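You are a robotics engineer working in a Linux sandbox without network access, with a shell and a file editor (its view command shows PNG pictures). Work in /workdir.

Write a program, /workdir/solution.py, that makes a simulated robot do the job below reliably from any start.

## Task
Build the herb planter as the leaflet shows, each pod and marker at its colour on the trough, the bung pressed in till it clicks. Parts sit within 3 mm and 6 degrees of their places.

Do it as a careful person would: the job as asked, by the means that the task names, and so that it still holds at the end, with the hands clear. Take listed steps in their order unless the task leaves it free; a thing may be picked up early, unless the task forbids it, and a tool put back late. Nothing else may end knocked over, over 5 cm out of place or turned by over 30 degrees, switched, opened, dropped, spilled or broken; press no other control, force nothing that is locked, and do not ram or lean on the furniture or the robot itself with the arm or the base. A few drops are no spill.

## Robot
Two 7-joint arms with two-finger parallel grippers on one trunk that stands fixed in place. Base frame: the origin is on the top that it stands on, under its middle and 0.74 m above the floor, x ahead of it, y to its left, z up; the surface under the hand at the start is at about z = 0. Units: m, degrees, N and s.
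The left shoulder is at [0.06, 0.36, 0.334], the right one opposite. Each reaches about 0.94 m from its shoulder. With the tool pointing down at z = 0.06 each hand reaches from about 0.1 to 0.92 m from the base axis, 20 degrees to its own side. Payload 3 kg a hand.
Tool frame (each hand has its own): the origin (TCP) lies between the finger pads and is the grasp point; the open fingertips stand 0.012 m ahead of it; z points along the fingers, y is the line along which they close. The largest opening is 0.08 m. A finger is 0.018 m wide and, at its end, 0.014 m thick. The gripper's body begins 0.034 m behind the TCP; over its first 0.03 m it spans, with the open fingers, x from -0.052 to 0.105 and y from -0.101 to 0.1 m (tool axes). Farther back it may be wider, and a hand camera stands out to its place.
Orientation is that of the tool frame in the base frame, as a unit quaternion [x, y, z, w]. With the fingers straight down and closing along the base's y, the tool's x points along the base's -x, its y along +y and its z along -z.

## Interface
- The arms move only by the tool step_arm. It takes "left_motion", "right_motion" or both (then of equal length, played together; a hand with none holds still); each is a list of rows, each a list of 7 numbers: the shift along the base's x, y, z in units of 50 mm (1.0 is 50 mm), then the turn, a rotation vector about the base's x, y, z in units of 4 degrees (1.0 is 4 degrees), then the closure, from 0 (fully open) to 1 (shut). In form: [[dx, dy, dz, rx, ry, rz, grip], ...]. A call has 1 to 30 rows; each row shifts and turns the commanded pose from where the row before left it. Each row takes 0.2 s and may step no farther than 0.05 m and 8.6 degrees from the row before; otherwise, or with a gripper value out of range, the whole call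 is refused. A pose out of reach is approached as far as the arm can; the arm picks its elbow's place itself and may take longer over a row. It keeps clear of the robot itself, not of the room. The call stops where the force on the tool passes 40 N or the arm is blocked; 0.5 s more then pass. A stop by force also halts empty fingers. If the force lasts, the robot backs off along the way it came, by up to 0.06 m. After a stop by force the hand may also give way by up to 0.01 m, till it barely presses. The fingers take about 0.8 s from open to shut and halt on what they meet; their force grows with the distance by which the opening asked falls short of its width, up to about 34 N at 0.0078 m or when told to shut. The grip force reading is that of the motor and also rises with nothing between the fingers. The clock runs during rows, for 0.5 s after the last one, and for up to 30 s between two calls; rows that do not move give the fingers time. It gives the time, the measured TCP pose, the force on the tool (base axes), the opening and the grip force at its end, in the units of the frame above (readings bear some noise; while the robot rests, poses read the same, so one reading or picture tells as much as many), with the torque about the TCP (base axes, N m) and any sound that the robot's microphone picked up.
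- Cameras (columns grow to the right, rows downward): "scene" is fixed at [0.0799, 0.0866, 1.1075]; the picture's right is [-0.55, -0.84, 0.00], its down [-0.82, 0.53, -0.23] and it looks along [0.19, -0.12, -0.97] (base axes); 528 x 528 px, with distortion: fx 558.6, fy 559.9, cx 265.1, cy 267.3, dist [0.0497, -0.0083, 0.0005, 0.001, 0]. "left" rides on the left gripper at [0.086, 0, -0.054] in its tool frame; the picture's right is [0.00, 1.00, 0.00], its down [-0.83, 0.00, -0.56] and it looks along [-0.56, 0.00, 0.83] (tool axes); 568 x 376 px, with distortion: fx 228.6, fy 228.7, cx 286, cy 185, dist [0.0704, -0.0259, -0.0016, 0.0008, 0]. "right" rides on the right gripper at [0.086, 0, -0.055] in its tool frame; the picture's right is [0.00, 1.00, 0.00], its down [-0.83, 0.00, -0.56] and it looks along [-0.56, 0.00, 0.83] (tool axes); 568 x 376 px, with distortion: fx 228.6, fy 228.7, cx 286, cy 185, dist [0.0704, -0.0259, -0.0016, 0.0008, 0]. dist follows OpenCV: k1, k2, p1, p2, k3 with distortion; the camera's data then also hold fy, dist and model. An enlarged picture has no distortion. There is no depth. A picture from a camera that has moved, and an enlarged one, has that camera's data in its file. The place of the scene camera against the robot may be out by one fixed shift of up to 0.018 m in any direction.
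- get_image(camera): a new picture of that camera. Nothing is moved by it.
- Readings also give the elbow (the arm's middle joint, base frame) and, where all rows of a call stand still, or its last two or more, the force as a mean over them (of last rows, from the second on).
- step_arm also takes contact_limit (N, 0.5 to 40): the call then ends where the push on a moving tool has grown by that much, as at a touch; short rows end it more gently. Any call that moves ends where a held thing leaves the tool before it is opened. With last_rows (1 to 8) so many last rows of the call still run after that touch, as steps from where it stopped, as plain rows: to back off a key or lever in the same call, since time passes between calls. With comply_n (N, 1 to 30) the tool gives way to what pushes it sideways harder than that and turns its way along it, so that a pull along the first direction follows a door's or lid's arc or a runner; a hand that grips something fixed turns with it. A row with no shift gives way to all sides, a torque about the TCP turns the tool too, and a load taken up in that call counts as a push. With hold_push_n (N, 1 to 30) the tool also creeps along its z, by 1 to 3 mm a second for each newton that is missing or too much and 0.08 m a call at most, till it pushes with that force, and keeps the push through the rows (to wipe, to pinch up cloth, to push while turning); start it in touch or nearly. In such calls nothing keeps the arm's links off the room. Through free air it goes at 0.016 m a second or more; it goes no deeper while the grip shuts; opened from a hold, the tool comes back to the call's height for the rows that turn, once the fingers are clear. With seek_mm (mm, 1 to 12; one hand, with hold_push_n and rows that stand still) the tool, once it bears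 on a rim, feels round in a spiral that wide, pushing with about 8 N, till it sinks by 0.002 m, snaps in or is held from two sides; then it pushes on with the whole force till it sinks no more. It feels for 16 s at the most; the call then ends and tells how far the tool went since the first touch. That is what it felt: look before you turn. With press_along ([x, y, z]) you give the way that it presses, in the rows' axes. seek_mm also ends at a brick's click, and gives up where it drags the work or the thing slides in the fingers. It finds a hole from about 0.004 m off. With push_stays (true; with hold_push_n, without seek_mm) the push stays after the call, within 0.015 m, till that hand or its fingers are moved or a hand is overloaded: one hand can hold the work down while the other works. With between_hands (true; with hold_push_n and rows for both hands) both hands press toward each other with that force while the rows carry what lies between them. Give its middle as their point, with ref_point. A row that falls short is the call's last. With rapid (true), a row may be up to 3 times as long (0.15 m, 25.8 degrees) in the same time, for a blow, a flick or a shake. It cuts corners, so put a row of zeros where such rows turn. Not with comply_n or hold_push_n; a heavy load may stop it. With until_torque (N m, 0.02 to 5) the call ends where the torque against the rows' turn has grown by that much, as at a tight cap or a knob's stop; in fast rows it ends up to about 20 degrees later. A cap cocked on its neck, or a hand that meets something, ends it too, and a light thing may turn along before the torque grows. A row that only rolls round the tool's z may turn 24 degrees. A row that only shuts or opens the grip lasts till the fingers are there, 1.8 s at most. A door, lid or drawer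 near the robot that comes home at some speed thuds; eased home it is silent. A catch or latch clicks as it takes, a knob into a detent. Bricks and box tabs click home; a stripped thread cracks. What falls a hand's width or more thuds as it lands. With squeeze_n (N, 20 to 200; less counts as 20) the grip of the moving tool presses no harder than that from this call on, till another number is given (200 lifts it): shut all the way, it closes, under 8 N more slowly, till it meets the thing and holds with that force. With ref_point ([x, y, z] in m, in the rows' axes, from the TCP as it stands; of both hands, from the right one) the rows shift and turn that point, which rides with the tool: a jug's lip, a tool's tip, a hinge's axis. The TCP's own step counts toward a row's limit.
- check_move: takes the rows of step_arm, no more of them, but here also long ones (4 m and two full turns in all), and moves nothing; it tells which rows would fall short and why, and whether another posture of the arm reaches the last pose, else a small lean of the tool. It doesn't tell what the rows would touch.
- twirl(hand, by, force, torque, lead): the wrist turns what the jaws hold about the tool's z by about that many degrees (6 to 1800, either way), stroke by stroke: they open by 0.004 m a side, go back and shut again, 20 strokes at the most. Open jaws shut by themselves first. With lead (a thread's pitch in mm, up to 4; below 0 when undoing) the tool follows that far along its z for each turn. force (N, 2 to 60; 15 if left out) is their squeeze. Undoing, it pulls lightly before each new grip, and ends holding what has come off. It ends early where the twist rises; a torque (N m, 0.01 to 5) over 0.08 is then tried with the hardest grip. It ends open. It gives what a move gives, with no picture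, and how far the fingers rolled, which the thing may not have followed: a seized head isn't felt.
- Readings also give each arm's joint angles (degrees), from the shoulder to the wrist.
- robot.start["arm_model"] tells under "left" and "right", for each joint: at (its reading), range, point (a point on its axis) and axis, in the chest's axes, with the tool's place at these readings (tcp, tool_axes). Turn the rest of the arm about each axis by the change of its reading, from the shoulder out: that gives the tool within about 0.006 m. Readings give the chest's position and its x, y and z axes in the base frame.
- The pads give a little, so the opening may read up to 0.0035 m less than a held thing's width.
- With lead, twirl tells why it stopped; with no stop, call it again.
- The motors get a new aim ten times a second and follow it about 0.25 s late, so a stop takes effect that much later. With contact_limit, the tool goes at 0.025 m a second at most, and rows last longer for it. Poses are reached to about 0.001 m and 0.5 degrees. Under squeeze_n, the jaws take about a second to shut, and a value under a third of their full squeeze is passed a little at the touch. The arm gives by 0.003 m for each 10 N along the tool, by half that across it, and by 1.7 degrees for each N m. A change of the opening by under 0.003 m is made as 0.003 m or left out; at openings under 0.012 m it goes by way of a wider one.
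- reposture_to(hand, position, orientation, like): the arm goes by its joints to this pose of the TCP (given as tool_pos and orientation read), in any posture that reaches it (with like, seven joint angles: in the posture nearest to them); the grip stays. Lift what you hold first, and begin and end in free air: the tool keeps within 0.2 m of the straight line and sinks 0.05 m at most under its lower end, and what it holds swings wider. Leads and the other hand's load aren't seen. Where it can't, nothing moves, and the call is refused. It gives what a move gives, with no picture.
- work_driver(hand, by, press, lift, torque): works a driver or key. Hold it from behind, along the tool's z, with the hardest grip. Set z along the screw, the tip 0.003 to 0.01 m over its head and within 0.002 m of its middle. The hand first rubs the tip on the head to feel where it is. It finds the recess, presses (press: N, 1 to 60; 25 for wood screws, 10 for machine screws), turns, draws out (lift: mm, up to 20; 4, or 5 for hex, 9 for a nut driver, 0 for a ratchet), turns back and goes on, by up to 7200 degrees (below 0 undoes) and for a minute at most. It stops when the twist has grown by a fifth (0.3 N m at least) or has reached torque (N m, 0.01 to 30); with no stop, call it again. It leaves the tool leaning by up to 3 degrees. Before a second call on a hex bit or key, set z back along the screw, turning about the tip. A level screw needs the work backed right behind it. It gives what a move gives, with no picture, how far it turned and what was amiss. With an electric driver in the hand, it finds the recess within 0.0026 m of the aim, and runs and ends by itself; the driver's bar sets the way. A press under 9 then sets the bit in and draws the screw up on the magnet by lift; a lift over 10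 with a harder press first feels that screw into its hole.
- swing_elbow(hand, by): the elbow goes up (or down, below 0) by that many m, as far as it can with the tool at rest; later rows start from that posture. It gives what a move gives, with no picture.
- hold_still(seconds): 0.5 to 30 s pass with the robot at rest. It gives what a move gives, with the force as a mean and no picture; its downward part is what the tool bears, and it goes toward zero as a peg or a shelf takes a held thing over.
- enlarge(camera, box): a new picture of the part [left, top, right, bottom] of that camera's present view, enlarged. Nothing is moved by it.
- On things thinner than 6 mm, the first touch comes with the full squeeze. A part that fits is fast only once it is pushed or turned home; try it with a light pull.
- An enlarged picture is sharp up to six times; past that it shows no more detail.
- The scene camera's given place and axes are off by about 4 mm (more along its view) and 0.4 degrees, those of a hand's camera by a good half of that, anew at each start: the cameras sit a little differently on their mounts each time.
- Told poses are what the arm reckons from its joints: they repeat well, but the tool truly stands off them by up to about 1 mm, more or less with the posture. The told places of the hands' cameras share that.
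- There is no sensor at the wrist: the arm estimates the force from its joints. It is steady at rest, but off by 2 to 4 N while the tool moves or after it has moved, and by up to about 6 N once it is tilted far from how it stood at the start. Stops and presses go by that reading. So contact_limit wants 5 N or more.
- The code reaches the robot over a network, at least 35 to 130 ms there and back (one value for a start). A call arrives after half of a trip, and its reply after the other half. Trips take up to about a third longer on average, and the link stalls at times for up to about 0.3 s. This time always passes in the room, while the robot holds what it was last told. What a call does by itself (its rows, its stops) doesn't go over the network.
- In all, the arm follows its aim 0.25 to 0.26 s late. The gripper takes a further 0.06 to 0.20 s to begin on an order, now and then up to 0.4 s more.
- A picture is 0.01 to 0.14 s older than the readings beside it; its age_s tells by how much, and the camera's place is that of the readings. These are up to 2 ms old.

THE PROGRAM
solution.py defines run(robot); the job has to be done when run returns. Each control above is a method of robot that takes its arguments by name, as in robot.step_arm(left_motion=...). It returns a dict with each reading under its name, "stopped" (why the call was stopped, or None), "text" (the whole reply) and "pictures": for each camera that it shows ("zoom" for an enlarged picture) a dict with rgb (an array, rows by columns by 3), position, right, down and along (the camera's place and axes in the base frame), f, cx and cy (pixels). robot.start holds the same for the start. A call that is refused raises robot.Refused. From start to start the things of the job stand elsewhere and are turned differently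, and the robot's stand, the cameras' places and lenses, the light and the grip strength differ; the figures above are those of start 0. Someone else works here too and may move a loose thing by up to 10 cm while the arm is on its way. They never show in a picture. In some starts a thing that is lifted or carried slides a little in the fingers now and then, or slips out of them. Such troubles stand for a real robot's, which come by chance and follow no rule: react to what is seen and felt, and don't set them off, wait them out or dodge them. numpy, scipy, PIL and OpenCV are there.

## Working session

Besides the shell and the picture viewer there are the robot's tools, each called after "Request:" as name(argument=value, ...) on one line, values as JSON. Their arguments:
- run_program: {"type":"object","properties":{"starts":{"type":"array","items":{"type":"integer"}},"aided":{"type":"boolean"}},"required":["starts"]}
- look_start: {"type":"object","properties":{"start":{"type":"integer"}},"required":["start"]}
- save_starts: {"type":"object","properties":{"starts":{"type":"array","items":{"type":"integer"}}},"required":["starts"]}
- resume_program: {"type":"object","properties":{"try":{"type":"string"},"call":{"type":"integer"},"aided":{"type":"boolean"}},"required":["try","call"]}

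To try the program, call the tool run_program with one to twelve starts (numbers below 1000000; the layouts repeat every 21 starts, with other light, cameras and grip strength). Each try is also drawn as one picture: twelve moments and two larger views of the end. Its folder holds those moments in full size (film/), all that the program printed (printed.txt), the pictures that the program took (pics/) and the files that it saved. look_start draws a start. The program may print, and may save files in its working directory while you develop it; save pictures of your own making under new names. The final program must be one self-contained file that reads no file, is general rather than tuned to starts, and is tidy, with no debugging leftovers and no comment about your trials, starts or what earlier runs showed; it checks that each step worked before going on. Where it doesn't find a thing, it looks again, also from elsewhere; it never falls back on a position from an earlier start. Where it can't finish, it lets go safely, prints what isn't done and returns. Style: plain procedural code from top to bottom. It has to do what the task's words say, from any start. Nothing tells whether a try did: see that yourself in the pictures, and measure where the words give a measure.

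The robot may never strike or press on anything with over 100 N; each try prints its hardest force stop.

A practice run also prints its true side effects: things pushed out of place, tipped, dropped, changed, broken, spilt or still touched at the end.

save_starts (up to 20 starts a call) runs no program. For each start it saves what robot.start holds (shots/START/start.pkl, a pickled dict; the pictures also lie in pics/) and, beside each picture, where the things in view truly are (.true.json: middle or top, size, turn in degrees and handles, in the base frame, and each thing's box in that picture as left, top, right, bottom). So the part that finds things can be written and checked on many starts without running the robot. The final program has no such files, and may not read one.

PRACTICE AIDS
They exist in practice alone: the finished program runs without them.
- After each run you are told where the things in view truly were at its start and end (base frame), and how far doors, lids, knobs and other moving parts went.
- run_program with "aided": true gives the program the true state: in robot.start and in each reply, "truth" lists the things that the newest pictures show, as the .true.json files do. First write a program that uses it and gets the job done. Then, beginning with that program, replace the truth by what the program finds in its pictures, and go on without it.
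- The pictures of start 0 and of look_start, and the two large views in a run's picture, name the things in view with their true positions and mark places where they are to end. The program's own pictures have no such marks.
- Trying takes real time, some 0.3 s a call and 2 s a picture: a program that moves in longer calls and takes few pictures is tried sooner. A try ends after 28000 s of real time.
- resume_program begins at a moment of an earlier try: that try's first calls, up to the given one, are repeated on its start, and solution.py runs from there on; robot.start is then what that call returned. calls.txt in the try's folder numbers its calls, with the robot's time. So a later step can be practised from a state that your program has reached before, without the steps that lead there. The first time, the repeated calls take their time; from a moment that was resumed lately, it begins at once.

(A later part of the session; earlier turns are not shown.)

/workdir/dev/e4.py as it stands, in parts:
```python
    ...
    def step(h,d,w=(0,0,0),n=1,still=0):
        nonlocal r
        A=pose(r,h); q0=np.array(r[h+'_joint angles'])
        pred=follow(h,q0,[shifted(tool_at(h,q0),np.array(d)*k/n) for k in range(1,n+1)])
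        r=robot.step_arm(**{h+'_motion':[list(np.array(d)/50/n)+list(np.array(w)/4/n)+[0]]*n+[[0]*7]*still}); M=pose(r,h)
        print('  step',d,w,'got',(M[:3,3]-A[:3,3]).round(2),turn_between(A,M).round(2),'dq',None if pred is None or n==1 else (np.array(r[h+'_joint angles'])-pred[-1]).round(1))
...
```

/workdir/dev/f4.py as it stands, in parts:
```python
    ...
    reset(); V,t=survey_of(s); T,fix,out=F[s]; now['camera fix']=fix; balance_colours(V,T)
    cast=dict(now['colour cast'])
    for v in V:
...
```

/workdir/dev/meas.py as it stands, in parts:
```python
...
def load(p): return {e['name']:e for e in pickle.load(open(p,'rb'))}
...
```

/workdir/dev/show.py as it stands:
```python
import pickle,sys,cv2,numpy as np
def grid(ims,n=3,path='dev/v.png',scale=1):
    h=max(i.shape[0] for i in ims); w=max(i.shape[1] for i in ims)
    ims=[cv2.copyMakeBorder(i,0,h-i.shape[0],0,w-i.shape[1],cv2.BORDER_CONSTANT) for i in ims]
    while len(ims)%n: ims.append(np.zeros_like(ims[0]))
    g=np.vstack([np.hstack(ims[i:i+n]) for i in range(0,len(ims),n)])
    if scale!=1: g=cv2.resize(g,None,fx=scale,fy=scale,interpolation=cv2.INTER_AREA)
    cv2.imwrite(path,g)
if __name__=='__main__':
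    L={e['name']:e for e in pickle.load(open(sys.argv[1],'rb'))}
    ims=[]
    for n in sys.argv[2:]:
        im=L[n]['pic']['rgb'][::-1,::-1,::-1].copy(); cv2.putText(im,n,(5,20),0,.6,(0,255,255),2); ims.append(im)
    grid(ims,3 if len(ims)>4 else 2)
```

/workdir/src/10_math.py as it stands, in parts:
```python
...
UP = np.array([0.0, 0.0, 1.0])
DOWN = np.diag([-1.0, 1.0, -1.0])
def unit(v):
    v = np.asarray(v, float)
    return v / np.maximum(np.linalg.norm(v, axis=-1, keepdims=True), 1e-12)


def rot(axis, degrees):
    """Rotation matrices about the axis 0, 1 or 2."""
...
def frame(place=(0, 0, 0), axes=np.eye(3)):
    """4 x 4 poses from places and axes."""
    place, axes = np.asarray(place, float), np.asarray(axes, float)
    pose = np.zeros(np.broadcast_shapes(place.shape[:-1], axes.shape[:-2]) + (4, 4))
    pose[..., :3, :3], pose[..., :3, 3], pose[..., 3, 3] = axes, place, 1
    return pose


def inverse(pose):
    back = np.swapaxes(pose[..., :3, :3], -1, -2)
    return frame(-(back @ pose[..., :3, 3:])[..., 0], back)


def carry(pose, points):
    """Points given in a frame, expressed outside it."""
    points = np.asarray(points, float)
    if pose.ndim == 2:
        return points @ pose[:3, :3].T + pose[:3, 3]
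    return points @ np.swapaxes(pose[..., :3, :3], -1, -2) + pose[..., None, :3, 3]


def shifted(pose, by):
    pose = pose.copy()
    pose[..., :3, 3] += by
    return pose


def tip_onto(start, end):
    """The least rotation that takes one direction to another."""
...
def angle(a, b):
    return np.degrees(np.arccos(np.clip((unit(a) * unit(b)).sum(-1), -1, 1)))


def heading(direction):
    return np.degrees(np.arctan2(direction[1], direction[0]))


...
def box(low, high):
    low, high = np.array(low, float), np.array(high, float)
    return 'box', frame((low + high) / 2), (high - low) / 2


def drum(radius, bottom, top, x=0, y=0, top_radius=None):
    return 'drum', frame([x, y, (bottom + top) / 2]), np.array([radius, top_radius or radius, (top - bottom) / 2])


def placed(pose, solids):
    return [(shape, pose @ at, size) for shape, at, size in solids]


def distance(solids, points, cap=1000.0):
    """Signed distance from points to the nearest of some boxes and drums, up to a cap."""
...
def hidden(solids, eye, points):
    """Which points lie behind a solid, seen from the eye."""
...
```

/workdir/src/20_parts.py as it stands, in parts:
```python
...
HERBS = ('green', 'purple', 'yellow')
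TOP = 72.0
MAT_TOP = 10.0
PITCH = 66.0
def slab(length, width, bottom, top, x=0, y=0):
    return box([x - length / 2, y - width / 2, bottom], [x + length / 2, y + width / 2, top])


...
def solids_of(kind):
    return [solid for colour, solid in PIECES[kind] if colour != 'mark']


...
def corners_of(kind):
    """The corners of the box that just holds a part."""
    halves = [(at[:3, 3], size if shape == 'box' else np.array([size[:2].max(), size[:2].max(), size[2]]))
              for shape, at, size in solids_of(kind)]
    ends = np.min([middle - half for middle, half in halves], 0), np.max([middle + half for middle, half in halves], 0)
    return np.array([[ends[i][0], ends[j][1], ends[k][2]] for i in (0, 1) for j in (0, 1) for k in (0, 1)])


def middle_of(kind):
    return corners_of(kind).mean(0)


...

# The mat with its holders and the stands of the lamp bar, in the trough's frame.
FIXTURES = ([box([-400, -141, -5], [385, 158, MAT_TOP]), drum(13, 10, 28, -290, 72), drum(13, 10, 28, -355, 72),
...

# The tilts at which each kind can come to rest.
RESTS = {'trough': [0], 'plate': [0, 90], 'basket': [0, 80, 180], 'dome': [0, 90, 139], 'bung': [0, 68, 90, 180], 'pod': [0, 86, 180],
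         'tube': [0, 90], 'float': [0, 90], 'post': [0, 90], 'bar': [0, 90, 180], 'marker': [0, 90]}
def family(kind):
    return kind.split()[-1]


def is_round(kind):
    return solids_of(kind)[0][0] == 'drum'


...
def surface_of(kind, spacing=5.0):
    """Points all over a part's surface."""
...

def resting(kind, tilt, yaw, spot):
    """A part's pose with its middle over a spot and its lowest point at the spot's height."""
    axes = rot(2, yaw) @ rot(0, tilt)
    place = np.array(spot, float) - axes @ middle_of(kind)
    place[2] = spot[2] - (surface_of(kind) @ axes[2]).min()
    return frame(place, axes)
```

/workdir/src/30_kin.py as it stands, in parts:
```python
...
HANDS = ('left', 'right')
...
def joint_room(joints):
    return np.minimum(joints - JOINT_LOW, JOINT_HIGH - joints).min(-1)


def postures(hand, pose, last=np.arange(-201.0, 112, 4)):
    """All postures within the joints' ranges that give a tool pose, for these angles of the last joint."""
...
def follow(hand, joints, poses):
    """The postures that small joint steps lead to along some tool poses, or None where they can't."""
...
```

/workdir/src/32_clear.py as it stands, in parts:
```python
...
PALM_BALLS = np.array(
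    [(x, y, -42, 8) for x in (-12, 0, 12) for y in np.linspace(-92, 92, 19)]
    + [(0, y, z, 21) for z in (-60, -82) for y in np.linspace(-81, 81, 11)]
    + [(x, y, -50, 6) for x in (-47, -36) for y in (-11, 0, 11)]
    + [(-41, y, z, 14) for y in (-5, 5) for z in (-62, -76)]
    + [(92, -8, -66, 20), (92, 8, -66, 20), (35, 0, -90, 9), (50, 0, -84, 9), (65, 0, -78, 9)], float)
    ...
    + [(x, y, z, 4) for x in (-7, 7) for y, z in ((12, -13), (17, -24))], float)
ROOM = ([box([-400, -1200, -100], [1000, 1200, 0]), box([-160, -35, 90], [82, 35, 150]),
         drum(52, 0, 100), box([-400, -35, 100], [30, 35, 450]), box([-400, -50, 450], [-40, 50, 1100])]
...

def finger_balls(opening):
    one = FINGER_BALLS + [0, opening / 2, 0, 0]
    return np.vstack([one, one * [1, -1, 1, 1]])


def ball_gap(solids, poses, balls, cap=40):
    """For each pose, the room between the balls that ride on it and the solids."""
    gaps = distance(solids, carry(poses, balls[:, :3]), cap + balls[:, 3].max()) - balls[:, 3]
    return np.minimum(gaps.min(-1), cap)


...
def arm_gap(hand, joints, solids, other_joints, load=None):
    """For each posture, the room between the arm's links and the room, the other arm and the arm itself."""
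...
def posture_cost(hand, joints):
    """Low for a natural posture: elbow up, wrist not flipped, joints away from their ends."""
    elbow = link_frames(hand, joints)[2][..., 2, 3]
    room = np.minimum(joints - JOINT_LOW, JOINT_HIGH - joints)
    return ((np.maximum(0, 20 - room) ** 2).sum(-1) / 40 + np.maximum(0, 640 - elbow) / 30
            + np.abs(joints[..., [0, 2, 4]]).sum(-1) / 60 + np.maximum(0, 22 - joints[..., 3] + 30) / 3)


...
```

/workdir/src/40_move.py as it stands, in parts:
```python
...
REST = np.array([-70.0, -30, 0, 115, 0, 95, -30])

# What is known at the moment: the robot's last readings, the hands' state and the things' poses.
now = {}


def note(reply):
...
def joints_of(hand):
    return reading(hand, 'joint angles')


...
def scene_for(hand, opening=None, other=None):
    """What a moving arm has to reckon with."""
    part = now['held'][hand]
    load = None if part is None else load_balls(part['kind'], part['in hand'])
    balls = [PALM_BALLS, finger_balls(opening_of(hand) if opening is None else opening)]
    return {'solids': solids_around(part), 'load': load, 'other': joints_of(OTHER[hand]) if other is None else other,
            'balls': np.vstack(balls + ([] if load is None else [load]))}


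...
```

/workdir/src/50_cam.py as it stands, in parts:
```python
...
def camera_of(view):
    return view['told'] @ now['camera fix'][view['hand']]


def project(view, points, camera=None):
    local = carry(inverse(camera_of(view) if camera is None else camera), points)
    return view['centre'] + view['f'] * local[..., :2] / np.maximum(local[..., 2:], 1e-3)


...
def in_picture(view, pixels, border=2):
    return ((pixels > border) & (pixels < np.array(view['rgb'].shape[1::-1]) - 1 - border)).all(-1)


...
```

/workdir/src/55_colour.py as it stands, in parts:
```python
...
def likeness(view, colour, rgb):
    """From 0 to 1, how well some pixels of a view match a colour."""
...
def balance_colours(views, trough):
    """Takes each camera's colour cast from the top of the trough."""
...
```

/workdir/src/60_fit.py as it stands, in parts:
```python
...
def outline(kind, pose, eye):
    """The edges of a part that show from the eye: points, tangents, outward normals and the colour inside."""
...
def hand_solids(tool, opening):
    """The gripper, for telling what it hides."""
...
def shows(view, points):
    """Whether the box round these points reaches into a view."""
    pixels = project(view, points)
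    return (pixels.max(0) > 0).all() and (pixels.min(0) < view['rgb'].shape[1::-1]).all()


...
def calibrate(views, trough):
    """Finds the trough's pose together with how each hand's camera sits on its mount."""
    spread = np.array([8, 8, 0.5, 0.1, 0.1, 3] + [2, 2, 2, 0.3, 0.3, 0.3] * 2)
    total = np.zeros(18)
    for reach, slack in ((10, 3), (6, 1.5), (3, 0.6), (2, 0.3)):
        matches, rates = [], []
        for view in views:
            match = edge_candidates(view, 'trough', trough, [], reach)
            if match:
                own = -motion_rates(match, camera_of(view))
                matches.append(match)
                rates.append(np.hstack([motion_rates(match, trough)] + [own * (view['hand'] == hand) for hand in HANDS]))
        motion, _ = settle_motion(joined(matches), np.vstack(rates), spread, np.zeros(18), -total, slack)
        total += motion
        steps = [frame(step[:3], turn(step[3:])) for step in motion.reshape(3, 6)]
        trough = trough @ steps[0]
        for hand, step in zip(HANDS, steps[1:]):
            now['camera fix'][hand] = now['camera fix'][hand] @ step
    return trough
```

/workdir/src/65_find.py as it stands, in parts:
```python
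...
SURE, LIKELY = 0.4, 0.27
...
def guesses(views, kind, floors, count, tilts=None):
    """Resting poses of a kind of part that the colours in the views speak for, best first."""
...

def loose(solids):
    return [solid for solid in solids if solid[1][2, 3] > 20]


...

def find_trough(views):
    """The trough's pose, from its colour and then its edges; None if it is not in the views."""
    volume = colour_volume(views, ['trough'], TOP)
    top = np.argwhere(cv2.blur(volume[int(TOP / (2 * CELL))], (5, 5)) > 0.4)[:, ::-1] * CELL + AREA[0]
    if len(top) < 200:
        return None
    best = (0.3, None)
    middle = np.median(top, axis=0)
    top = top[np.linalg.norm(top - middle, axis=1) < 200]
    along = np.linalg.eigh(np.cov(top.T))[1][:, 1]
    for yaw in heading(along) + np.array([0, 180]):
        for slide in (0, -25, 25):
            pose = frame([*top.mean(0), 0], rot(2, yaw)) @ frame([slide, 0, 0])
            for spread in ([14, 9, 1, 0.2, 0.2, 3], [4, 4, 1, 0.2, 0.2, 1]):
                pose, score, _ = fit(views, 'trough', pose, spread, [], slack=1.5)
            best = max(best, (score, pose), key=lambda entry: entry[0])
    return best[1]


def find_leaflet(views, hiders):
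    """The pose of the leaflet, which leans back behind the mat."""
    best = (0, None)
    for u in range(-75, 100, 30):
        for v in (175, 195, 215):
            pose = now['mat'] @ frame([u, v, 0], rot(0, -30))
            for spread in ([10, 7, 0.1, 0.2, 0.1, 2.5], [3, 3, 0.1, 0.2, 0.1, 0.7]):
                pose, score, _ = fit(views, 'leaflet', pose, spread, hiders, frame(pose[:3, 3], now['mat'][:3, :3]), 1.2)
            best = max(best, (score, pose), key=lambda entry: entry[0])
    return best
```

View /workdir/dev/v.png

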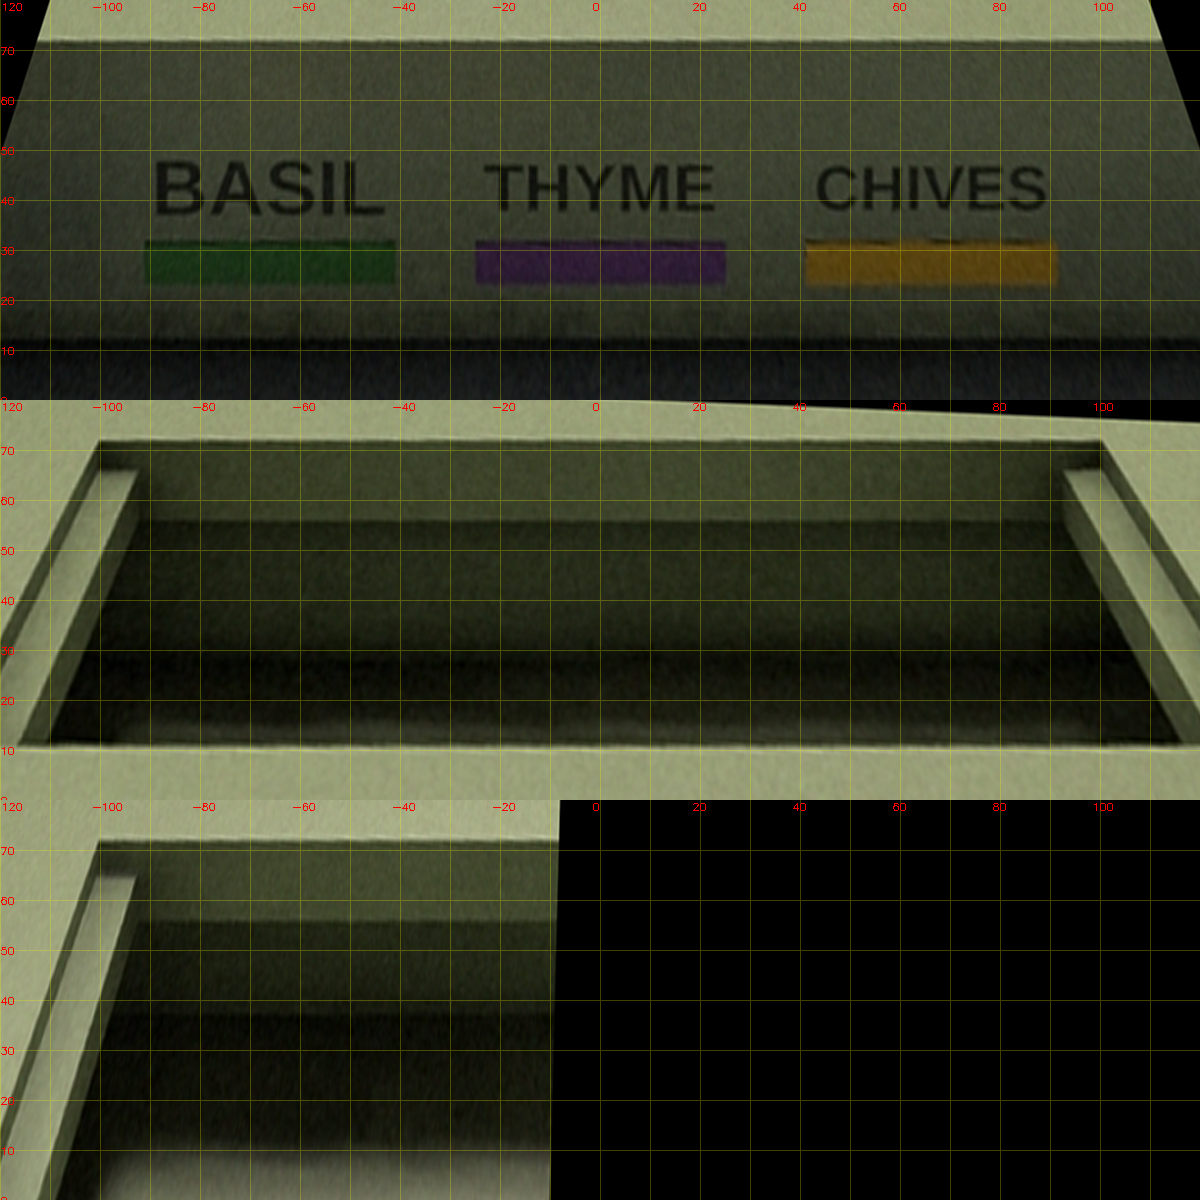

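```bash
cd /workdir && cp -r src dev/src_v0 && python3 - <<'E'
import re
p='src/20_parts.py'; s=open(p).read()
old=s[s.index("# The mat with its holders"):s.index("# The tilts at which")]
new='''# The mat, the stands of the lamp bar, the holders and what stands in them, in the frame of the trough as it is found.
GROUND = [box([-400, -141, -5], [385, 158, MAT_TOP])] + [slab(14, 24, 10, 48, u, 117.3) for u in (-125, 125)]
HOLDERS = ([drum(13, 10, 28, -290, 72), drum(13, 10, 28, -355, 72), drum(12, 10, 28, -355, -28), drum(15, 10, 28, -355, -93)]
           + [slab(42, 14, 10, 27, -290, v) for v in (2, -53, -108)] + [drum(22, 10, 19, -225, v) for v in (-92.5, -17.5, 57.5)])
HOLDER_PLACES = {'post': [(-290, 72, 10), (-355, 72, 10)], 'float': [(-355, -28, 10)], 'tube': [(-355, -93, 10)],
                 'marker': [(-290, v, 11) for v in (2, -53, -108)], 'bar': [(0, 117.3, 49)]}
TROUGH_WALLS = [box([-165, -52.5, 0], [165, -21.4, TOP]), box([-165, 37.4, 0], [165, 52.5, TOP]), slab(330, 105, 0, 14),
                box([-165, -52.5, 0], [-100.4, 52.5, TOP]), box([100.4, -52.5, 0], [165, 52.5, TOP])]

# Where each kind belongs on the trough (the height of its bottom) and the height of the rim that it has to pass.
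SEAT_HEIGHTS = {'plate': (65.5, TOP), 'basket': (33.5, 80.5), 'pod': (36.5, 88.5), 'dome': (80.5, 100), 'marker': (56, TOP),
                'bung': (64, TOP), 'tube': (14, TOP), 'float': (16, 98), 'post': (50, TOP), 'bar': (208, 220)}

'''
s=s.replace(old,new)
s=s.replace('''def resting(kind''','''def tilt_of(pose):
    return angle(pose[..., :3, 2], UP)


def resting(kind''')
open(p,'w').write(s)
E
cat > src/25_scene.py <<'E'
# ---------------------------------------------------------------- what stands where

# What is known at the moment: the robot's last readings, the hands' state and the things' poses.
now = {}

# The robot's own fixed parts and the table, and a layer over the table that travelling hands stay out of.
ROOM = ([box([-400, -1200, -100], [1000, 1200, 0]), box([-160, -35, 90], [82, 35, 150]),
         drum(52, 0, 100), box([-400, -35, 100], [30, 35, 450]), box([-400, -50, 450], [-40, 50, 1100])]
        + [drum(78, 0, 145, 60, y) for y in (-360, 360)]
        + [box([-100, y - 95, 0], [105, y + 95, 22]) for y in (-360, 360)]
        + [box([-100, y - 75, 0], [60, y + 75, 110]) for y in (-360, 360)])
LAYER = box([100, -700, 0], [700, 500, 76])

# Room left for the kit and the leaflet until they have been seen.
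UNSEEN = [box([140, -600, 0], [520, 400, 110]), box([320, 80, 0], [460, 400, 185]), box([520, -450, 0], [800, 300, 200]),
          box([570, -450, 0], [800, 300, 320])]


class Setback(Exception):
    """Something did not go as planned, and the step has to be tried afresh."""


def things_around(part=None):
    """The trough and the parts whose places are known, but for one, as solids."""
    solids = [] if now['trough'] is None else placed(now['trough'], TROUGH_WALLS)
    for other in now['parts']:
        if other is not part and other['pose'] is not None:
            solids += placed(other['pose'], solids_of(other['kind']))
    return solids


def solids_around(part=None):
    return ROOM + now['fixtures'] + things_around(part)


def support_gap(part, pose):
    """How far a part in this pose floats over what could bear it; negative where it sinks in."""
    bearers = ROOM[:1] + placed(now['mat'], GROUND) + things_around(part)
    return distance(bearers, carry(pose, surface_of(part['kind'])), 30).min()


def load_balls(kind, in_hand):
    points = carry(in_hand, surface_of(kind, 11.0))
    return np.hstack([points, np.full((len(points), 1), 2.0)])


def set_trough(pose):
    """Notes the trough's pose; the parts that sit on it go along."""
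    for part in now['parts']:
        if part['seat'] is not None:
            part['pose'] = pose @ inverse(now['trough']) @ part['pose']
    now['trough'] = pose
E
python3 - <<'E'
p='/workdir/src/32_clear.py'; s=open(p).read()
a=s.index("ROOM = ([box"); b=s.index("def finger_balls")
s=s[:a].rstrip('\n')+"\n\n\n"+s[b:]
open(p,'w').write(s)
p='/workdir/src/40_move.py'; s=open(p).read()
s=s.replace('''
# What is known at the moment: the robot's last readings, the hands' state and the things' poses.
now = {}
''','')
s=s.replace("return {'solids': solids_around(part), ","return {'solids': solids_around(part) + [LAYER], ")
open(p,'w').write(s)
p='/workdir/src/65_find.py'; s=open(p).read()
a=s.index("def loose(solids)"); b=s.index("def find_trough")
s=s[:a]+'''def levelled(kind, pose):
    """The same pose of a part; a round one is spun so that its x axis lies level."""
    if not is_round(kind):
        return pose
    across = np.cross(UP, pose[:3, 2]) + [1e-4, 0, 0]
    across = unit(across - (across @ pose[:3, 2]) * pose[:3, 2])
    return frame(pose[:3, 3], np.array([across, np.cross(pose[:3, 2], across), pose[:3, 2]]).T)


def rated(views, part, guess, spreads=([6, 6, 2, 5, 5, 8], [2, 2, 2, 5, 5, 4])):
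    """Fits a part from a guess. Gives a score for the match, which falls if the pose is impossible, and the pose."""
    pose, score, seen, hiders = guess, 1, 0, solids_around(part)
    for spread in spreads:
        if score > 0.1:
            pose, score, seen = fit(views, part['kind'], pose, spread, hiders, slack=0.5)
    gap = support_gap(part, pose)
    return score * seen / (seen + 25) / (1 + max(0, gap - 2) / 12 + max(0, -gap - 2) / 5), pose


def stood_up(views, part, score, pose):
    """Prefers the pose in which a part stands square on its floor, unless the pictures speak against it."""
    tilt = 180 * round(tilt_of(pose) / 180)
    if abs(tilt_of(pose) - tilt) > 9:
        return score, pose
    middle = middle_of(part['kind'])
    axes = tip_onto(pose[:3, 2], UP * np.cos(np.radians(tilt))) @ pose[:3, :3]
    square = frame(carry(pose, middle) - axes @ middle, axes)
    lowest = carry(square, corners_of(part['kind']))[:, 2].min()
    floor = min([0, MAT_TOP, lowest + 3], key=lambda height: abs(height - lowest))
    square = shifted(square, UP * (floor - lowest) * (floor in (0, MAT_TOP)))
    square_score, square = rated(views, part, square, [[1.5, 1.5, 0.7, 0.2, 0.2, 2]])
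    return (max(score, square_score), square) if square_score > 0.88 * score else (score, pose)


def best_of(entries):
    return max(entries, key=lambda entry: entry[0])


def locate(views, parts, floors=(0, MAT_TOP)):
    """Looks in some views for lost parts of one kind, and notes the poses of those that it finds."""
    kind, parts = parts[0]['kind'], list(parts)
    tried = [rated(views, parts[0], guess) for _, _, guess in guesses(views, kind, floors, 2 + 4 * len(parts))]
    for place in HOLDER_PLACES.get(family(kind), []):
        score, pose = rated(views, parts[0], now['mat'] @ frame(place), [[1, 1, 0.5, 0.3, 0.3, 0.5]])
        tried.append((1.3 * score * (support_gap(parts[0], pose) > -2.5), pose))
    for _ in range(len(parts) + 2):
        if not tried or not parts:
            break
        score, pose = best_of(tried)
        middle = carry(pose, middle_of(kind))
        if score < SURE or (kind == 'bung' and score < 0.7):
            lowest = carry(pose, surface_of(kind))[:, 2].min()
            spot = [*middle[:2], max([height for height in floors if height < lowest + 5] or [0])]
            rests = [resting(kind, tilt, yaw, spot) for tilt in RESTS[family(kind)] + [22]
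                     for yaw in ([0] if is_round(kind) and tilt % 180 == 0 else range(0, 360, 45))]
            score, pose = best_of([(score, pose)] + [rated(views, parts[0], rest) for rest in rests])
            score, pose = best_of([(score, pose), rated(views, parts[0], pose)])
        score, pose = stood_up(views, parts[0], score, pose)
        body = placed(pose, solids_of(kind))
        tried = [(rating, at) for rating, at in tried if distance(body, carry(at, surface_of(kind)), 5).min() > -3
                 and np.linalg.norm(carry(at, middle_of(kind)) - middle) > 12]
        if score > LIKELY:
            parts.pop(0).update(pose=levelled(kind, pose), score=score)


'''+s[b:]
a=s.index("def find_leaflet")
s=s[:a]+'''def samples_at(view, points):
    """A view's colours at a grid of points, and which of the points it shows."""
    pixels = project(view, points)
    return cv2.remap(view['smooth'], np.float32(pixels), None, cv2.INTER_LINEAR), in_picture(view, pixels)


def find_leaflet(views):
    """A solid round the leaflet, which leans back behind the mat: in its plane the views agree on its print."""
    sheet = np.stack(np.broadcast_arrays(np.arange(-140.0, 140, 2), 0, np.arange(70.0, 200, 2)[:, None]), -1)
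    best = (-np.inf, None)
    for back in range(160, 230, 3):
        for yaw in np.arange(-7.5, 8, 1.5):
            pose = now['mat'] @ frame([0, back, 0], rot(2, yaw) @ rot(0, -30))
            prints = []
            for view in views:
                colours, shown = samples_at(view, carry(pose, sheet))
                if shown.mean() > 0.15:
                    light = np.log(colours.mean(2) + 8)
                    detail = cv2.GaussianBlur(light, (0, 0), 1.2) - cv2.GaussianBlur(light, (0, 0), 5)
                    prints.append(np.clip(detail, -0.1, 0.1) * cv2.erode(np.uint8(shown), np.ones((13, 13))))
            best = best_of([best, ((np.sum(prints, 0) ** 2).sum() - np.sum(np.square(prints)), pose)])
    return placed(best[1], [box([-245, -3, 0], [320, 60, 325])])[0]


def read_labels(views):
    """The colours of the three labels on the trough's front, from its left; None if they are not all seen."""
    patch = np.stack(np.broadcast_arrays(np.arange(-21.0, 22, 3), -53.5, np.array([[25.0], [28.0]])), -1)
    votes, solids = np.zeros((3, len(HERBS))), solids_around()
    for view in views:
        eye = camera_of(view)[:3, 3]
        if angle(eye - now['trough'][:3, 3], -now['trough'][:3, 1]) > 70:
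            continue
        for k in range(3):
            points = carry(now['trough'], patch + [(k - 1) * PITCH, 0, 0])
            colours, shown = samples_at(view, points)
            shown &= ~hidden(solids, eye, points.reshape(-1, 3)).reshape(shown.shape)
            votes[k] += [(likeness(view, herb, 2 * colours) * shown).sum() for herb in HERBS]
    order = votes.argmax(1)
    return [HERBS[k] for k in order] if len(set(order)) == 3 and votes.max(1).min() > 4 else None
'''
open(p,'w').write(s)
E
cat > dev/lib.py <<'E'
import glob,pickle,sys,time
sys.path.insert(0,'/workdir/dev')
from show import grid
for _f in sorted(glob.glob('/workdir/src/*.py')): exec(compile(open(_f).read(),_f,'exec'))
np.set_printoptions(precision=2,suppress=True,linewidth=170)
STARTS=[0,1,3,4,5,6,8,9,11,12,14,17]
def reset():
    now.clear(); now['colour cast']={h:np.zeros(2) for h in HANDS}; now['parts']=[]; now['camera fix']={h:np.eye(4) for h in HANDS}
    now.update(trough=None,fixtures=[],held={h:None for h in HANDS})
def prep(v):
    v['smooth']=cv2.GaussianBlur(np.float32(v['rgb']),(0,0),0.7); return v
def survey_of(s):
    V,t=pickle.load(open(f'/workdir/runs/012_start{s}/survey.pkl','rb'))
    return [prep(v) for p in V for v in p],t
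def kind_of(n):
    for a,b in (('basil','green'),('thyme','purple'),('chives','yellow')):
        if a in n: return n.replace(a,b)
    return n.split()[-1]
def draw(v,items,hiders=(),flip=True,scale=1):
    im=cv2.resize(v['rgb'][:,:,::-1].copy(),None,fx=scale,fy=scale,interpolation=cv2.INTER_CUBIC)
    for kind,pose in items:
        eye=camera_of(v)[:3,3]; P,T,N,C=outline(kind,pose,eye)
        P=P[(P-eye)@camera_of(v)[:3,2]>10]
        if len(P): P=P[~hidden(list(hiders)+hand_solids(v['tool'],v['opening']),eye,P)]
        for a in (project(v,P)+.5)*scale-.5:
            if abs(a).max()<5000: cv2.circle(im,(int(a[0]*16),int(a[1]*16)),14,(255,0,255),-1,cv2.LINE_AA,4)
    return im[::-1,::-1].copy() if flip else im
def pv(p): return np.concatenate([p[:3,3],[angle(p[:3,2],UP),heading(p[:3,0])]])
E
cat > dev/f1.py <<'E'
exec(open('/workdir/dev/lib.py').read())
F=pickle.load(open('dev/fits.pkl','rb'))
KINDS=[('plate',1),('bar',1),('post',2),('float',1),('tube',1)]+[(h+' pod',1) for h in HERBS]+[(h+' marker',1) for h in HERBS]+[('bung',1),('dome',3),('basket',3)]
for s in (map(int,sys.argv[1:]) if sys.argv[1:] else STARTS):
    reset(); V,t=survey_of(s); t00=time.time()
    T0=F[s][0]; now['camera fix']=F[s][1]; balance_colours(V,T0)
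    now['mat']=now['trough']=T0; o=[]
    lf=find_leaflet(V); now['fixtures']=placed(T0,GROUND+HOLDERS)+[lf]
    o.append('leaf %s %.0fs'%(pv(inverse(T0)@lf[1]@frame([-37.5,-28.5,-162.5]))[[1,4]].round(1),time.time()-t00))
    for k,n in KINDS:
        P=[{'kind':k,'pose':None,'seat':None} for _ in range(n)]; now['parts']+=P
        locate(V,P)
        tr=[(np.array(x['centre'])*1000,x['tilt']) for x in t if kind_of(x['name'])==k]
        e=[]
        for p in P:
            if p['pose'] is None: e.append('MISSING'); continue
            sc,q=p['score'],p['pose']
            m=carry(q,middle_of(k)); d=[np.linalg.norm(m-x) for x,_ in tr]
            good=d and min(d)<4 and abs(pv(q)[3]-tr[np.argmin(d)][1])<3
            e.append('%.2f'%sc+('' if good or (not d and pv(q)[3]<3) else ' !t%d%s'%(pv(q)[3],carry(inverse(T0),m).round().astype(int).tolist())+(' d%.0f t%d'%(min(d),tr[np.argmin(d)][1]) if d else '')))
        o.append(k[:1]+k.split()[-1][:4]+' '+','.join(e))
    print(s,round(time.time()-t00),' | '.join(o),read_labels(V),flush=True)
    pickle.dump({k:now[k] for k in ('parts','mat','trough','fixtures','camera fix','colour cast')},open(f'dev/world{s}.pkl','wb'))
E
export OMP_NUM_THREADS=1 OPENBLAS_NUM_THREADS=1; (python3 dev/f1.py 0 1 3 4 5 6 > dev/o1.txt 2>&1 &  python3 dev/f1.py 8 9 11 12 14 17 > dev/o2.txt 2>&1; wait); cat dev/o1.txt dev/o2.txt
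```

```text
0 53 leaf [187.   -1.5] 3s | pplat 0.65 | bbar 0.81 | ppost 0.93,0.82 | ffloa 0.77 | ttube 0.48 | gpod 0.54 | ppod 0.56 | ypod 0.57 | gmark 0.77 | pmark 0.66 | ymark 0.78 | bbung 0.63 | ddome 0.66,0.60,0.52 | bbask 0.55,0.43,0.55 ['green', 'purple', 'yellow']
1 47 leaf [178.   -1.5] 3s | pplat 0.69 | bbar 0.84 | ppost 0.88,0.75 | ffloa 0.69 | ttube 0.44 | gpod 0.52 | ppod 0.54 | ypod 0.64 | gmark 0.72 | pmark 0.75 | ymark 0.75 | bbung 0.58 | ddome 0.58,0.57,0.44 | bbask 0.52,0.49,0.47 ['green', 'purple', 'yellow']
3 46 leaf [190.   -1.5] 3s | pplat 0.69 | bbar 0.86 | ppost 0.93,0.86 | ffloa 0.82 | ttube 0.56 | gpod 0.53 | ppod 0.61 | ypod 0.67 | gmark 0.79 | pmark 0.75 | ymark 0.76 | bbung 0.70 !t179[164, -199, 10] | ddome 0.57,0.46,0.44 | bbask 0.51,0.51,0.48 ['green', 'purple', 'yellow']
4 43 leaf [181.   -4.5] 3s | pplat 0.71 | bbar 0.86 | ppost 0.96,0.91 | ffloa 0.82 | ttube 0.54 | gpod 0.57 | ppod 0.60 | ypod 0.67 | gmark 0.80 | pmark 0.83 | ymark 0.83 | bbung 0.74 !t179[171, -190, 10] | ddome 0.62,0.54,0.53 | bbask 0.53,0.46,0.40 ['green', 'purple', 'yellow']
5 52 leaf [199.  -3.] 3s | pplat 0.68 | bbar 0.75 | ppost 0.82,0.67 | ffloa 0.64 | ttube 0.37 | gpod 0.51 | ppod 0.47 | ypod 0.64 | gmark 0.74 | pmark 0.68 | ymark 0.80 | bbung 0.60 | ddome 0.61,0.56,0.45 | bbask 0.57,0.44,0.43 ['green', 'purple', 'yellow']
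6 50 leaf [202.   -4.5] 3s | pplat 0.64 | bbar 0.70 | ppost 0.79,0.71 | ffloa 0.68 | ttube 0.38 | gpod 0.49 | ppod 0.50 | ypod 0.60 | gmark 0.70 | pmark 0.74 | ymark 0.75 | bbung 0.61 | ddome 0.62 !t0[368, 106, 36] d113 t0,0.56,0.51 !t0[384, -88, 36] d102 t0 | bbask 0.58,0.51,0.40 ['green', 'purple', 'yellow']
8 53 leaf [184.  -3.] 3s | pplat 0.67 | bbar 0.73 | ppost 0.86,0.81 | ffloa 0.71 | ttube 0.41 | gpod 0.51 | ppod 0.55 | ypod 0.62 | gmark 0.75 | pmark 0.67 | ymark 0.67 | bbung 0.58 !t86[164, -180, 13] | ddome 0.61,0.61,0.44 | bbask 0.51,0.45,0.44 ['green', 'purple', 'yellow']
9 52 leaf [178.   -1.5] 3s | pplat 0.69 | bbar 0.88 | ppost 0.94,0.82 | ffloa 0.81 | ttube 0.58 | gpod 0.51 | ppod 0.54 | ypod 0.63 | gmark 0.82 | pmark 0.83 | ymark 0.74 | bbung 0.65 | ddome 0.64,0.61,0.55 | bbask 0.54,0.52,0.31 !t78[242, -176, 19] d9 t79 ['green', 'purple', 'yellow']
11 54 leaf [190.   -1.5] 3s | pplat 0.69 | bbar 0.88 | ppost 0.83,0.73 | ffloa 0.71 | ttube 0.42 | gpod 0.51 | ppod 0.56 | ypod 0.64 | gmark 0.73 | pmark 0.71 | ymark 0.81 | bbung 0.54 | ddome 0.67,0.55,0.54 | bbask 0.52,0.45,0.52 ['green', 'purple', 'yellow']
12 49 leaf [190.  -0.] 3s | pplat 0.68 | bbar 0.83 | ppost 0.92,0.83 | ffloa 0.81 | ttube 0.49 | gpod 0.61 | ppod 0.57 | ypod 0.58 | gmark 0.84 | pmark 0.79 | ymark 0.81 | bbung 0.59 | ddome 0.55,0.50,0.50 | bbask 0.51,0.49,0.41 ['green', 'purple', 'yellow']
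14 53 leaf [181.   -1.5] 3s | pplat 0.65 | bbar 0.80 | ppost 0.92,0.81 | ffloa 0.82 | ttube 0.50 | gpod 0.52 | ppod 0.51 | ypod 0.58 | gmark 0.75 | pmark 0.79 | ymark 0.76 | bbung 0.59 | ddome 0.64,0.60,0.42 | bbask 0.55,0.53,0.51 ['green', 'purple', 'yellow']
17 62 leaf [190.    4.5] 3s | pplat 0.59 | bbar 0.76 | ppost 0.84,0.75 | ffloa 0.70 | ttube 0.41 | gpod 0.49 | ppod 0.46 | ypod 0.57 | gmark 0.73 | pmark 0.78 | ymark 0.72 | bbung 0.44 !t61[140, -162, 15] | ddome 0.52,0.40,0.36 | bbask 0.44,0.41,0.37 ['green', 'purple', 'yellow']
```

```bash
cd /workdir && ls src dev/world*.pkl && python3 - <<'E'
exec(open('/workdir/dev/lib.py').read())
V,t=survey_of(6); print([(x['name'],x['centre']) for x in t if 'dome' in x['name']])
V,t=survey_of(9); print([x for x in t if 'basket' in x['name']])
W=pickle.load(open('dev/world9.pkl','rb')); print([carry(p['pose'],middle_of('basket')) for p in W['parts'] if p['kind']=='basket'])
E
cat runs/015_start0/calls.txt | head -30; cat runs/015_start0/printed.txt | tail -20
```

```text
dev/world0.pkl
dev/world1.pkl
dev/world11.pkl
dev/world12.pkl
dev/world14.pkl
dev/world17.pkl
dev/world3.pkl
dev/world4.pkl
dev/world5.pkl
dev/world6.pkl
dev/world8.pkl
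dev/world9.pkl

src:
00_head.py
10_math.py
20_parts.py
25_scene.py
30_kin.py
32_clear.py
40_move.py
50_cam.py
55_colour.py
60_fit.py
65_find.py
[('seedling dome', [0.305, -0.505, 0.037])]
[{'name': 'pot basket', 'centre': [0.181, -0.42, 0.022], 'size': [0.052, 0.052, 0.055], 'yaw': -41.0, 'tilt': 79, 'foot_top_z': [-0.013, 0.057]}, {'name': 'pot basket', 'centre': [0.351, -0.409, 0.038], 'size': [0.052, 0.052, 0.055], 'yaw': -129.0, 'tilt': 0, 'foot_top_z': [0.01, 0.065]}, {'name': 'pot basket', 'centre': [0.456, -0.409, 0.038], 'size': [0.052, 0.052, 0.055], 'yaw': -89.0, 'tilt': 0, 'foot_top_z': [0.01, 0.065]}]
[array([ 456.03, -409.15,   37.8 ]), array([ 351.58, -409.61,   37.88]), array([ 189.95, -420.43,   20.25])]
1 2.3 s reposture_to
2 4.5 s reposture_to
3 6.8 s reposture_to
4 8.8 s step_arm
5 10.6 s step_arm
6 12.3 s step_arm
7 15.5 s step_arm
8 17.4 s step_arm
9 17.5 s enlarge
10 19.4 s reposture_to
11 22.2 s reposture_to
12 22.3 s enlarge
13 27.3 s reposture_to
14 27.3 s enlarge
15 30.3 s reposture_to
16 30.3 s enlarge
17 33.1 s reposture_to
18 36.4 s reposture_to
19 37.9 s step_arm
20 39.9 s step_arm
21 41.9 s step_arm
22 43.9 s step_arm
23 46.4 s reposture_to
24 48.9 s reposture_to
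plate [ 46.14974056   5.49669372  23.88649758 146.32502597  -4.62901883
  28.72537702  63.        ]
None
plate 22.9 [-0.7  1.8  2.7]
[ 0.5  0.8 -1.8] [-0.02  0.04 -0.03]
True
view 0 [ -13.  -35.   -1.  149.   53.   87. -117.] True
True
True
None
```

```bash
cd /workdir && cat > src/70_plan.py <<'E'
# ---------------------------------------------------------------- choosing how to hold a part

# For each kind: the point between the pads, the width there, how far ahead of the TCP it lies, and a cost.
GRIPS = {
    'plate': [((x, 0, 8), 23.2, 6, 0) for x in (-33, 33)],
    'basket': [((0, 0, 51), 52, 9.5, 0), ((0, 0, 35), 41, 4, 4)],
    'pod': [((0, 0, 57), 34.6, 8.5, 0), ((0, 0, 48), 34.6, 4, 3)],
    'dome': [((0, 0, 46), 16, 6.5, 0), ((0, 0, 22), 59, 4, 5)],
    'marker': [((0, 0, 36), 34, 3, 0)],
    'bung': [((0, 0, 15), 27.5, 6, 0)],
    'tube': [((0, 0, 74), 19.6, 3, 0)],
    'float': [((0, 0, 93), 12.5, 5, 0)],
    'post': [((0, 0, 145), 14, 3, 0), ((0, 0, 100), 14, 5, 1)],
    'bar': [((x, 0, 6.5), 32, 6, 0) for x in (-120, 120)],
}
SPARE_OPENING = 10.0
STEEPEST = 61.0
HEIGHTS = np.array([0, 6, 14, 25, 40, 55, 70, 85, 100, 120, 145, 175, 210.0])


def turns_of(kind):
    """The turns about its axis after which a part is the same as before."""
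    return frame(axes=rot(2, np.arange(0, 360, 15) if is_round(kind) else [0]))


def own_gap(kind, tools, opening):
    """The room between the hand, at some poses in a part's frame, and that part. Fingers go into the plate's holes."""
    return ball_gap(solids_of(kind), tools, PALM_BALLS if kind == 'plate' else np.vstack([PALM_BALLS, finger_balls(opening)]), 3)


@lru_cache(None)
def holds_of(kind):
    """The ways to hold a part: the tool's pose in the part's frame, the width and a cost."""
    holds = []
    tilts = {'plate': [0], 'bar': [0, -10, 10, -20, 20]}.get(kind, np.arange(-180, 180, 7.5))
    for point, width, depth, cost in GRIPS[family(kind)]:
        for spin in [0] if is_round(kind) else [0, 180] if kind == 'bar' else [90, 270]:
            for tilt in tilts:
                for side, ahead in [(side, ahead) for side in (0, -5, 5) for ahead in {depth, (depth + 11) / 2, 11}]:
                    axes = rot(2, spin) @ rot(1, tilt) @ DOWN
                    tool = frame(point - axes @ [side, 0, ahead], axes)
                    blind = kind == 'bar' and point[0] * axes[0, 0] < 0
                    if not blind and own_gap(kind, tool, width + 3) > 0.2:
                        holds.append({'tool': tool, 'width': width, 'cost': cost + abs(side) / 2.5 + (ahead - depth) / 2})
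    return holds


def lean_cost(tools):
    """Low for a hand that points down and closes level; infinite where it leans too far."""
    lean, slope = angle(tools[..., :3, 2], -UP), np.abs(90 - angle(tools[..., :3, 1], UP))
    return np.where((lean < STEEPEST) & (slope < 27), lean / 10 + (lean / 35) ** 2 + slope / 4, np.inf)


def approaches(part, poses, hold, costs, watch):
    """The free ways of the hand down to a part in one of these poses, with the points to watch in view. Each is a
    cost, the part's pose, and the tool's poses at the part and above it."""
    kind, solids, opening = part['kind'], solids_around(part), hold['width'] + SPARE_OPENING
    balls = np.vstack([PALM_BALLS, finger_balls(opening)])
    wanted = np.where(balls[:, 2] < -33, 12, np.where(balls[:, 2] > 5, 1.5, 4.5))
    loaded = np.vstack([balls, load_balls(kind, inverse(hold['tool']))])
    costs = costs + lean_cost(poses @ hold['tool'])
    poses, costs = poses[costs < np.inf], costs[costs < np.inf]
    free = ball_gap(solids, poses @ hold['tool'], balls, 3) > 0.4 if len(poses) else []
    found = []
    for pose, cost in zip(poses[free], costs[free]):
        tool = pose @ hold['tool']
        path = np.array([shifted(tool, height * unit(UP - tool[2, 1] * tool[:3, 1])) for height in HEIGHTS])
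        gaps = distance(solids + [], carry(path, loaded[:, :3]), 45) - loaded[:, 3]
        above = (gaps.min(1) > 17) & ((carry(path, loaded[:, :3])[..., 2] - loaded[:, 3]).min(1) > 94)
        above &= own_gap(kind, inverse(pose) @ path, opening) >= 3
        above &= HEIGHTS >= 40
        top = above.argmax()
        gaps = gaps[:top + 1, :len(balls)].min(0)
        if not above.any() or (gaps < wanted / 5).any() or own_gap(kind, inverse(pose) @ path, opening).min() < 0.2:
            continue
        unseen = hidden(solids, (path[3] @ MOUNT['left'])[:3, 3], carry(pose, watch)).mean()
        found.append((cost + 10 * np.maximum(0, 1 - gaps / wanted).max() ** 2 + 4 * unseen, pose, tool, path[top]))
    return found


def stance(hand, part, ways, near):
    """Of some ways down to a part, the one that an arm takes best from a posture; None if it can take none."""
    options = [(way, postures(hand, way[3], np.arange(-197.0, 108, 6))) for way in ways]
    options = [(way, joints) for way, found in options for joints in found[joint_room(found) > 6]]
    if not options:
        return None
    joints = np.array([joints for _, joints in options])
    costs = [way[0] for way, _ in options] + posture_cost(hand, joints) + np.abs(joints - near).max(1) / 70
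    order = np.argsort(costs)[:150]
    solids, best = solids_around(part), None
    for k in order[arm_gap(hand, joints[order], solids, REST) > 17][:12]:
        if best and costs[k] >= best['cost']:
            break
        _, pose, tool, top = options[k][0]
        track = follow(hand, joints[k], [shifted(top, (tool - top)[:3, 3] * share) for share in (1 / 3, 2 / 3, 1)])
        if track is not None and arm_gap(hand, track, solids, REST).min() > 10:
            cost = costs[k] + max(0, posture_cost(hand, track[-1]) - posture_cost(hand, joints[k]))
            if best is None or cost < best['cost']:
                best = {'cost': cost, 'pose': pose, 'tool': tool, 'top': top, 'joints': joints[k]}
    return best


def ways_to_take(part, hold):
    poses = part['pose'] @ turns_of(part['kind'])
    return approaches(part, poses, hold, np.zeros(len(poses)), surface_of(part['kind'])[::37])


def ways_to_put(part, hold, goal):
    return approaches(part, goal['poses'], hold, goal['costs'], goal['watch'])


def plan_move(part, goal):
    """The best hand, hold and stance for taking a part so that it can be put at its goal; None if there is none."""
    starts = part['pose'] @ turns_of(part['kind'])
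    holds = holds_of(part['kind'])
    bounds = [hold['cost'] + lean_cost(starts @ hold['tool']).min() + lean_cost(goal['poses'] @ hold['tool']).min() for hold in holds]
    plans = []
    for k in np.argsort(bounds):
        if bounds[k] == np.inf or len(plans) > 7 or (plans and bounds[k] + 5 > min(plan['cost'] for plan in plans)):
            break
        takes = ways_to_take(part, holds[k])
        puts = takes and ways_to_put(part, holds[k], goal)
        for hand in HANDS if puts else []:
            take = stance(hand, part, takes, joints_of(hand))
            put = take and stance(hand, part, puts, take['joints'])
            if put:
                plans.append(dict(take, hand=hand, hold=holds[k], goal=goal, cost=holds[k]['cost'] + take['cost'] + put['cost']))
    return min(plans, key=lambda plan: plan['cost'], default=None)


def seat_pose(step):
    return now['trough'] @ frame([*step['place'], SEAT_HEIGHTS[family(step['kind'])][0]])


def seat_goal(part, step):
    """A part's seat on the trough as a goal. Flat parts keep the way they face, where they can."""
    seat, rim = seat_pose(step), np.diff(SEAT_HEIGHTS[family(part['kind'])])[0]
    around = np.radians(np.arange(0, 360, 30))
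    watch = np.stack([14 * np.cos(around), 14 * np.sin(around), np.full(12, rim + 2)], 1)
    if is_round(part['kind']):
        return {'step': step, 'poses': seat @ turns_of(part['kind']), 'costs': np.zeros(24), 'watch': watch}
    poses = seat @ frame(axes=rot(2, [0, 180]))
    return {'step': step, 'poses': poses, 'costs': 6.0 * (poses[:, :3, 0] @ part['pose'][:3, 0] < -0.5), 'watch': watch}


def free_spots(part, count):
    """Places on the mat or the table, well away from other things, where a part can be set down."""
    spots = np.array([(u, v, MAT_TOP) for u in np.arange(-360, 361, 20) for v in np.arange(-120, 121, 20)]
                     + [(u, v, 0) for u in np.arange(-200, 201, 20) for v in (-180, -200)], float)
    spots = carry(now['mat'], spots)
    room = distance(solids_around(part), spots + UP * 22 * np.ones((6, 1, 1)) * [[[1]]], 200)
    return spots[:count], room
E

```

```text
(no output)
```

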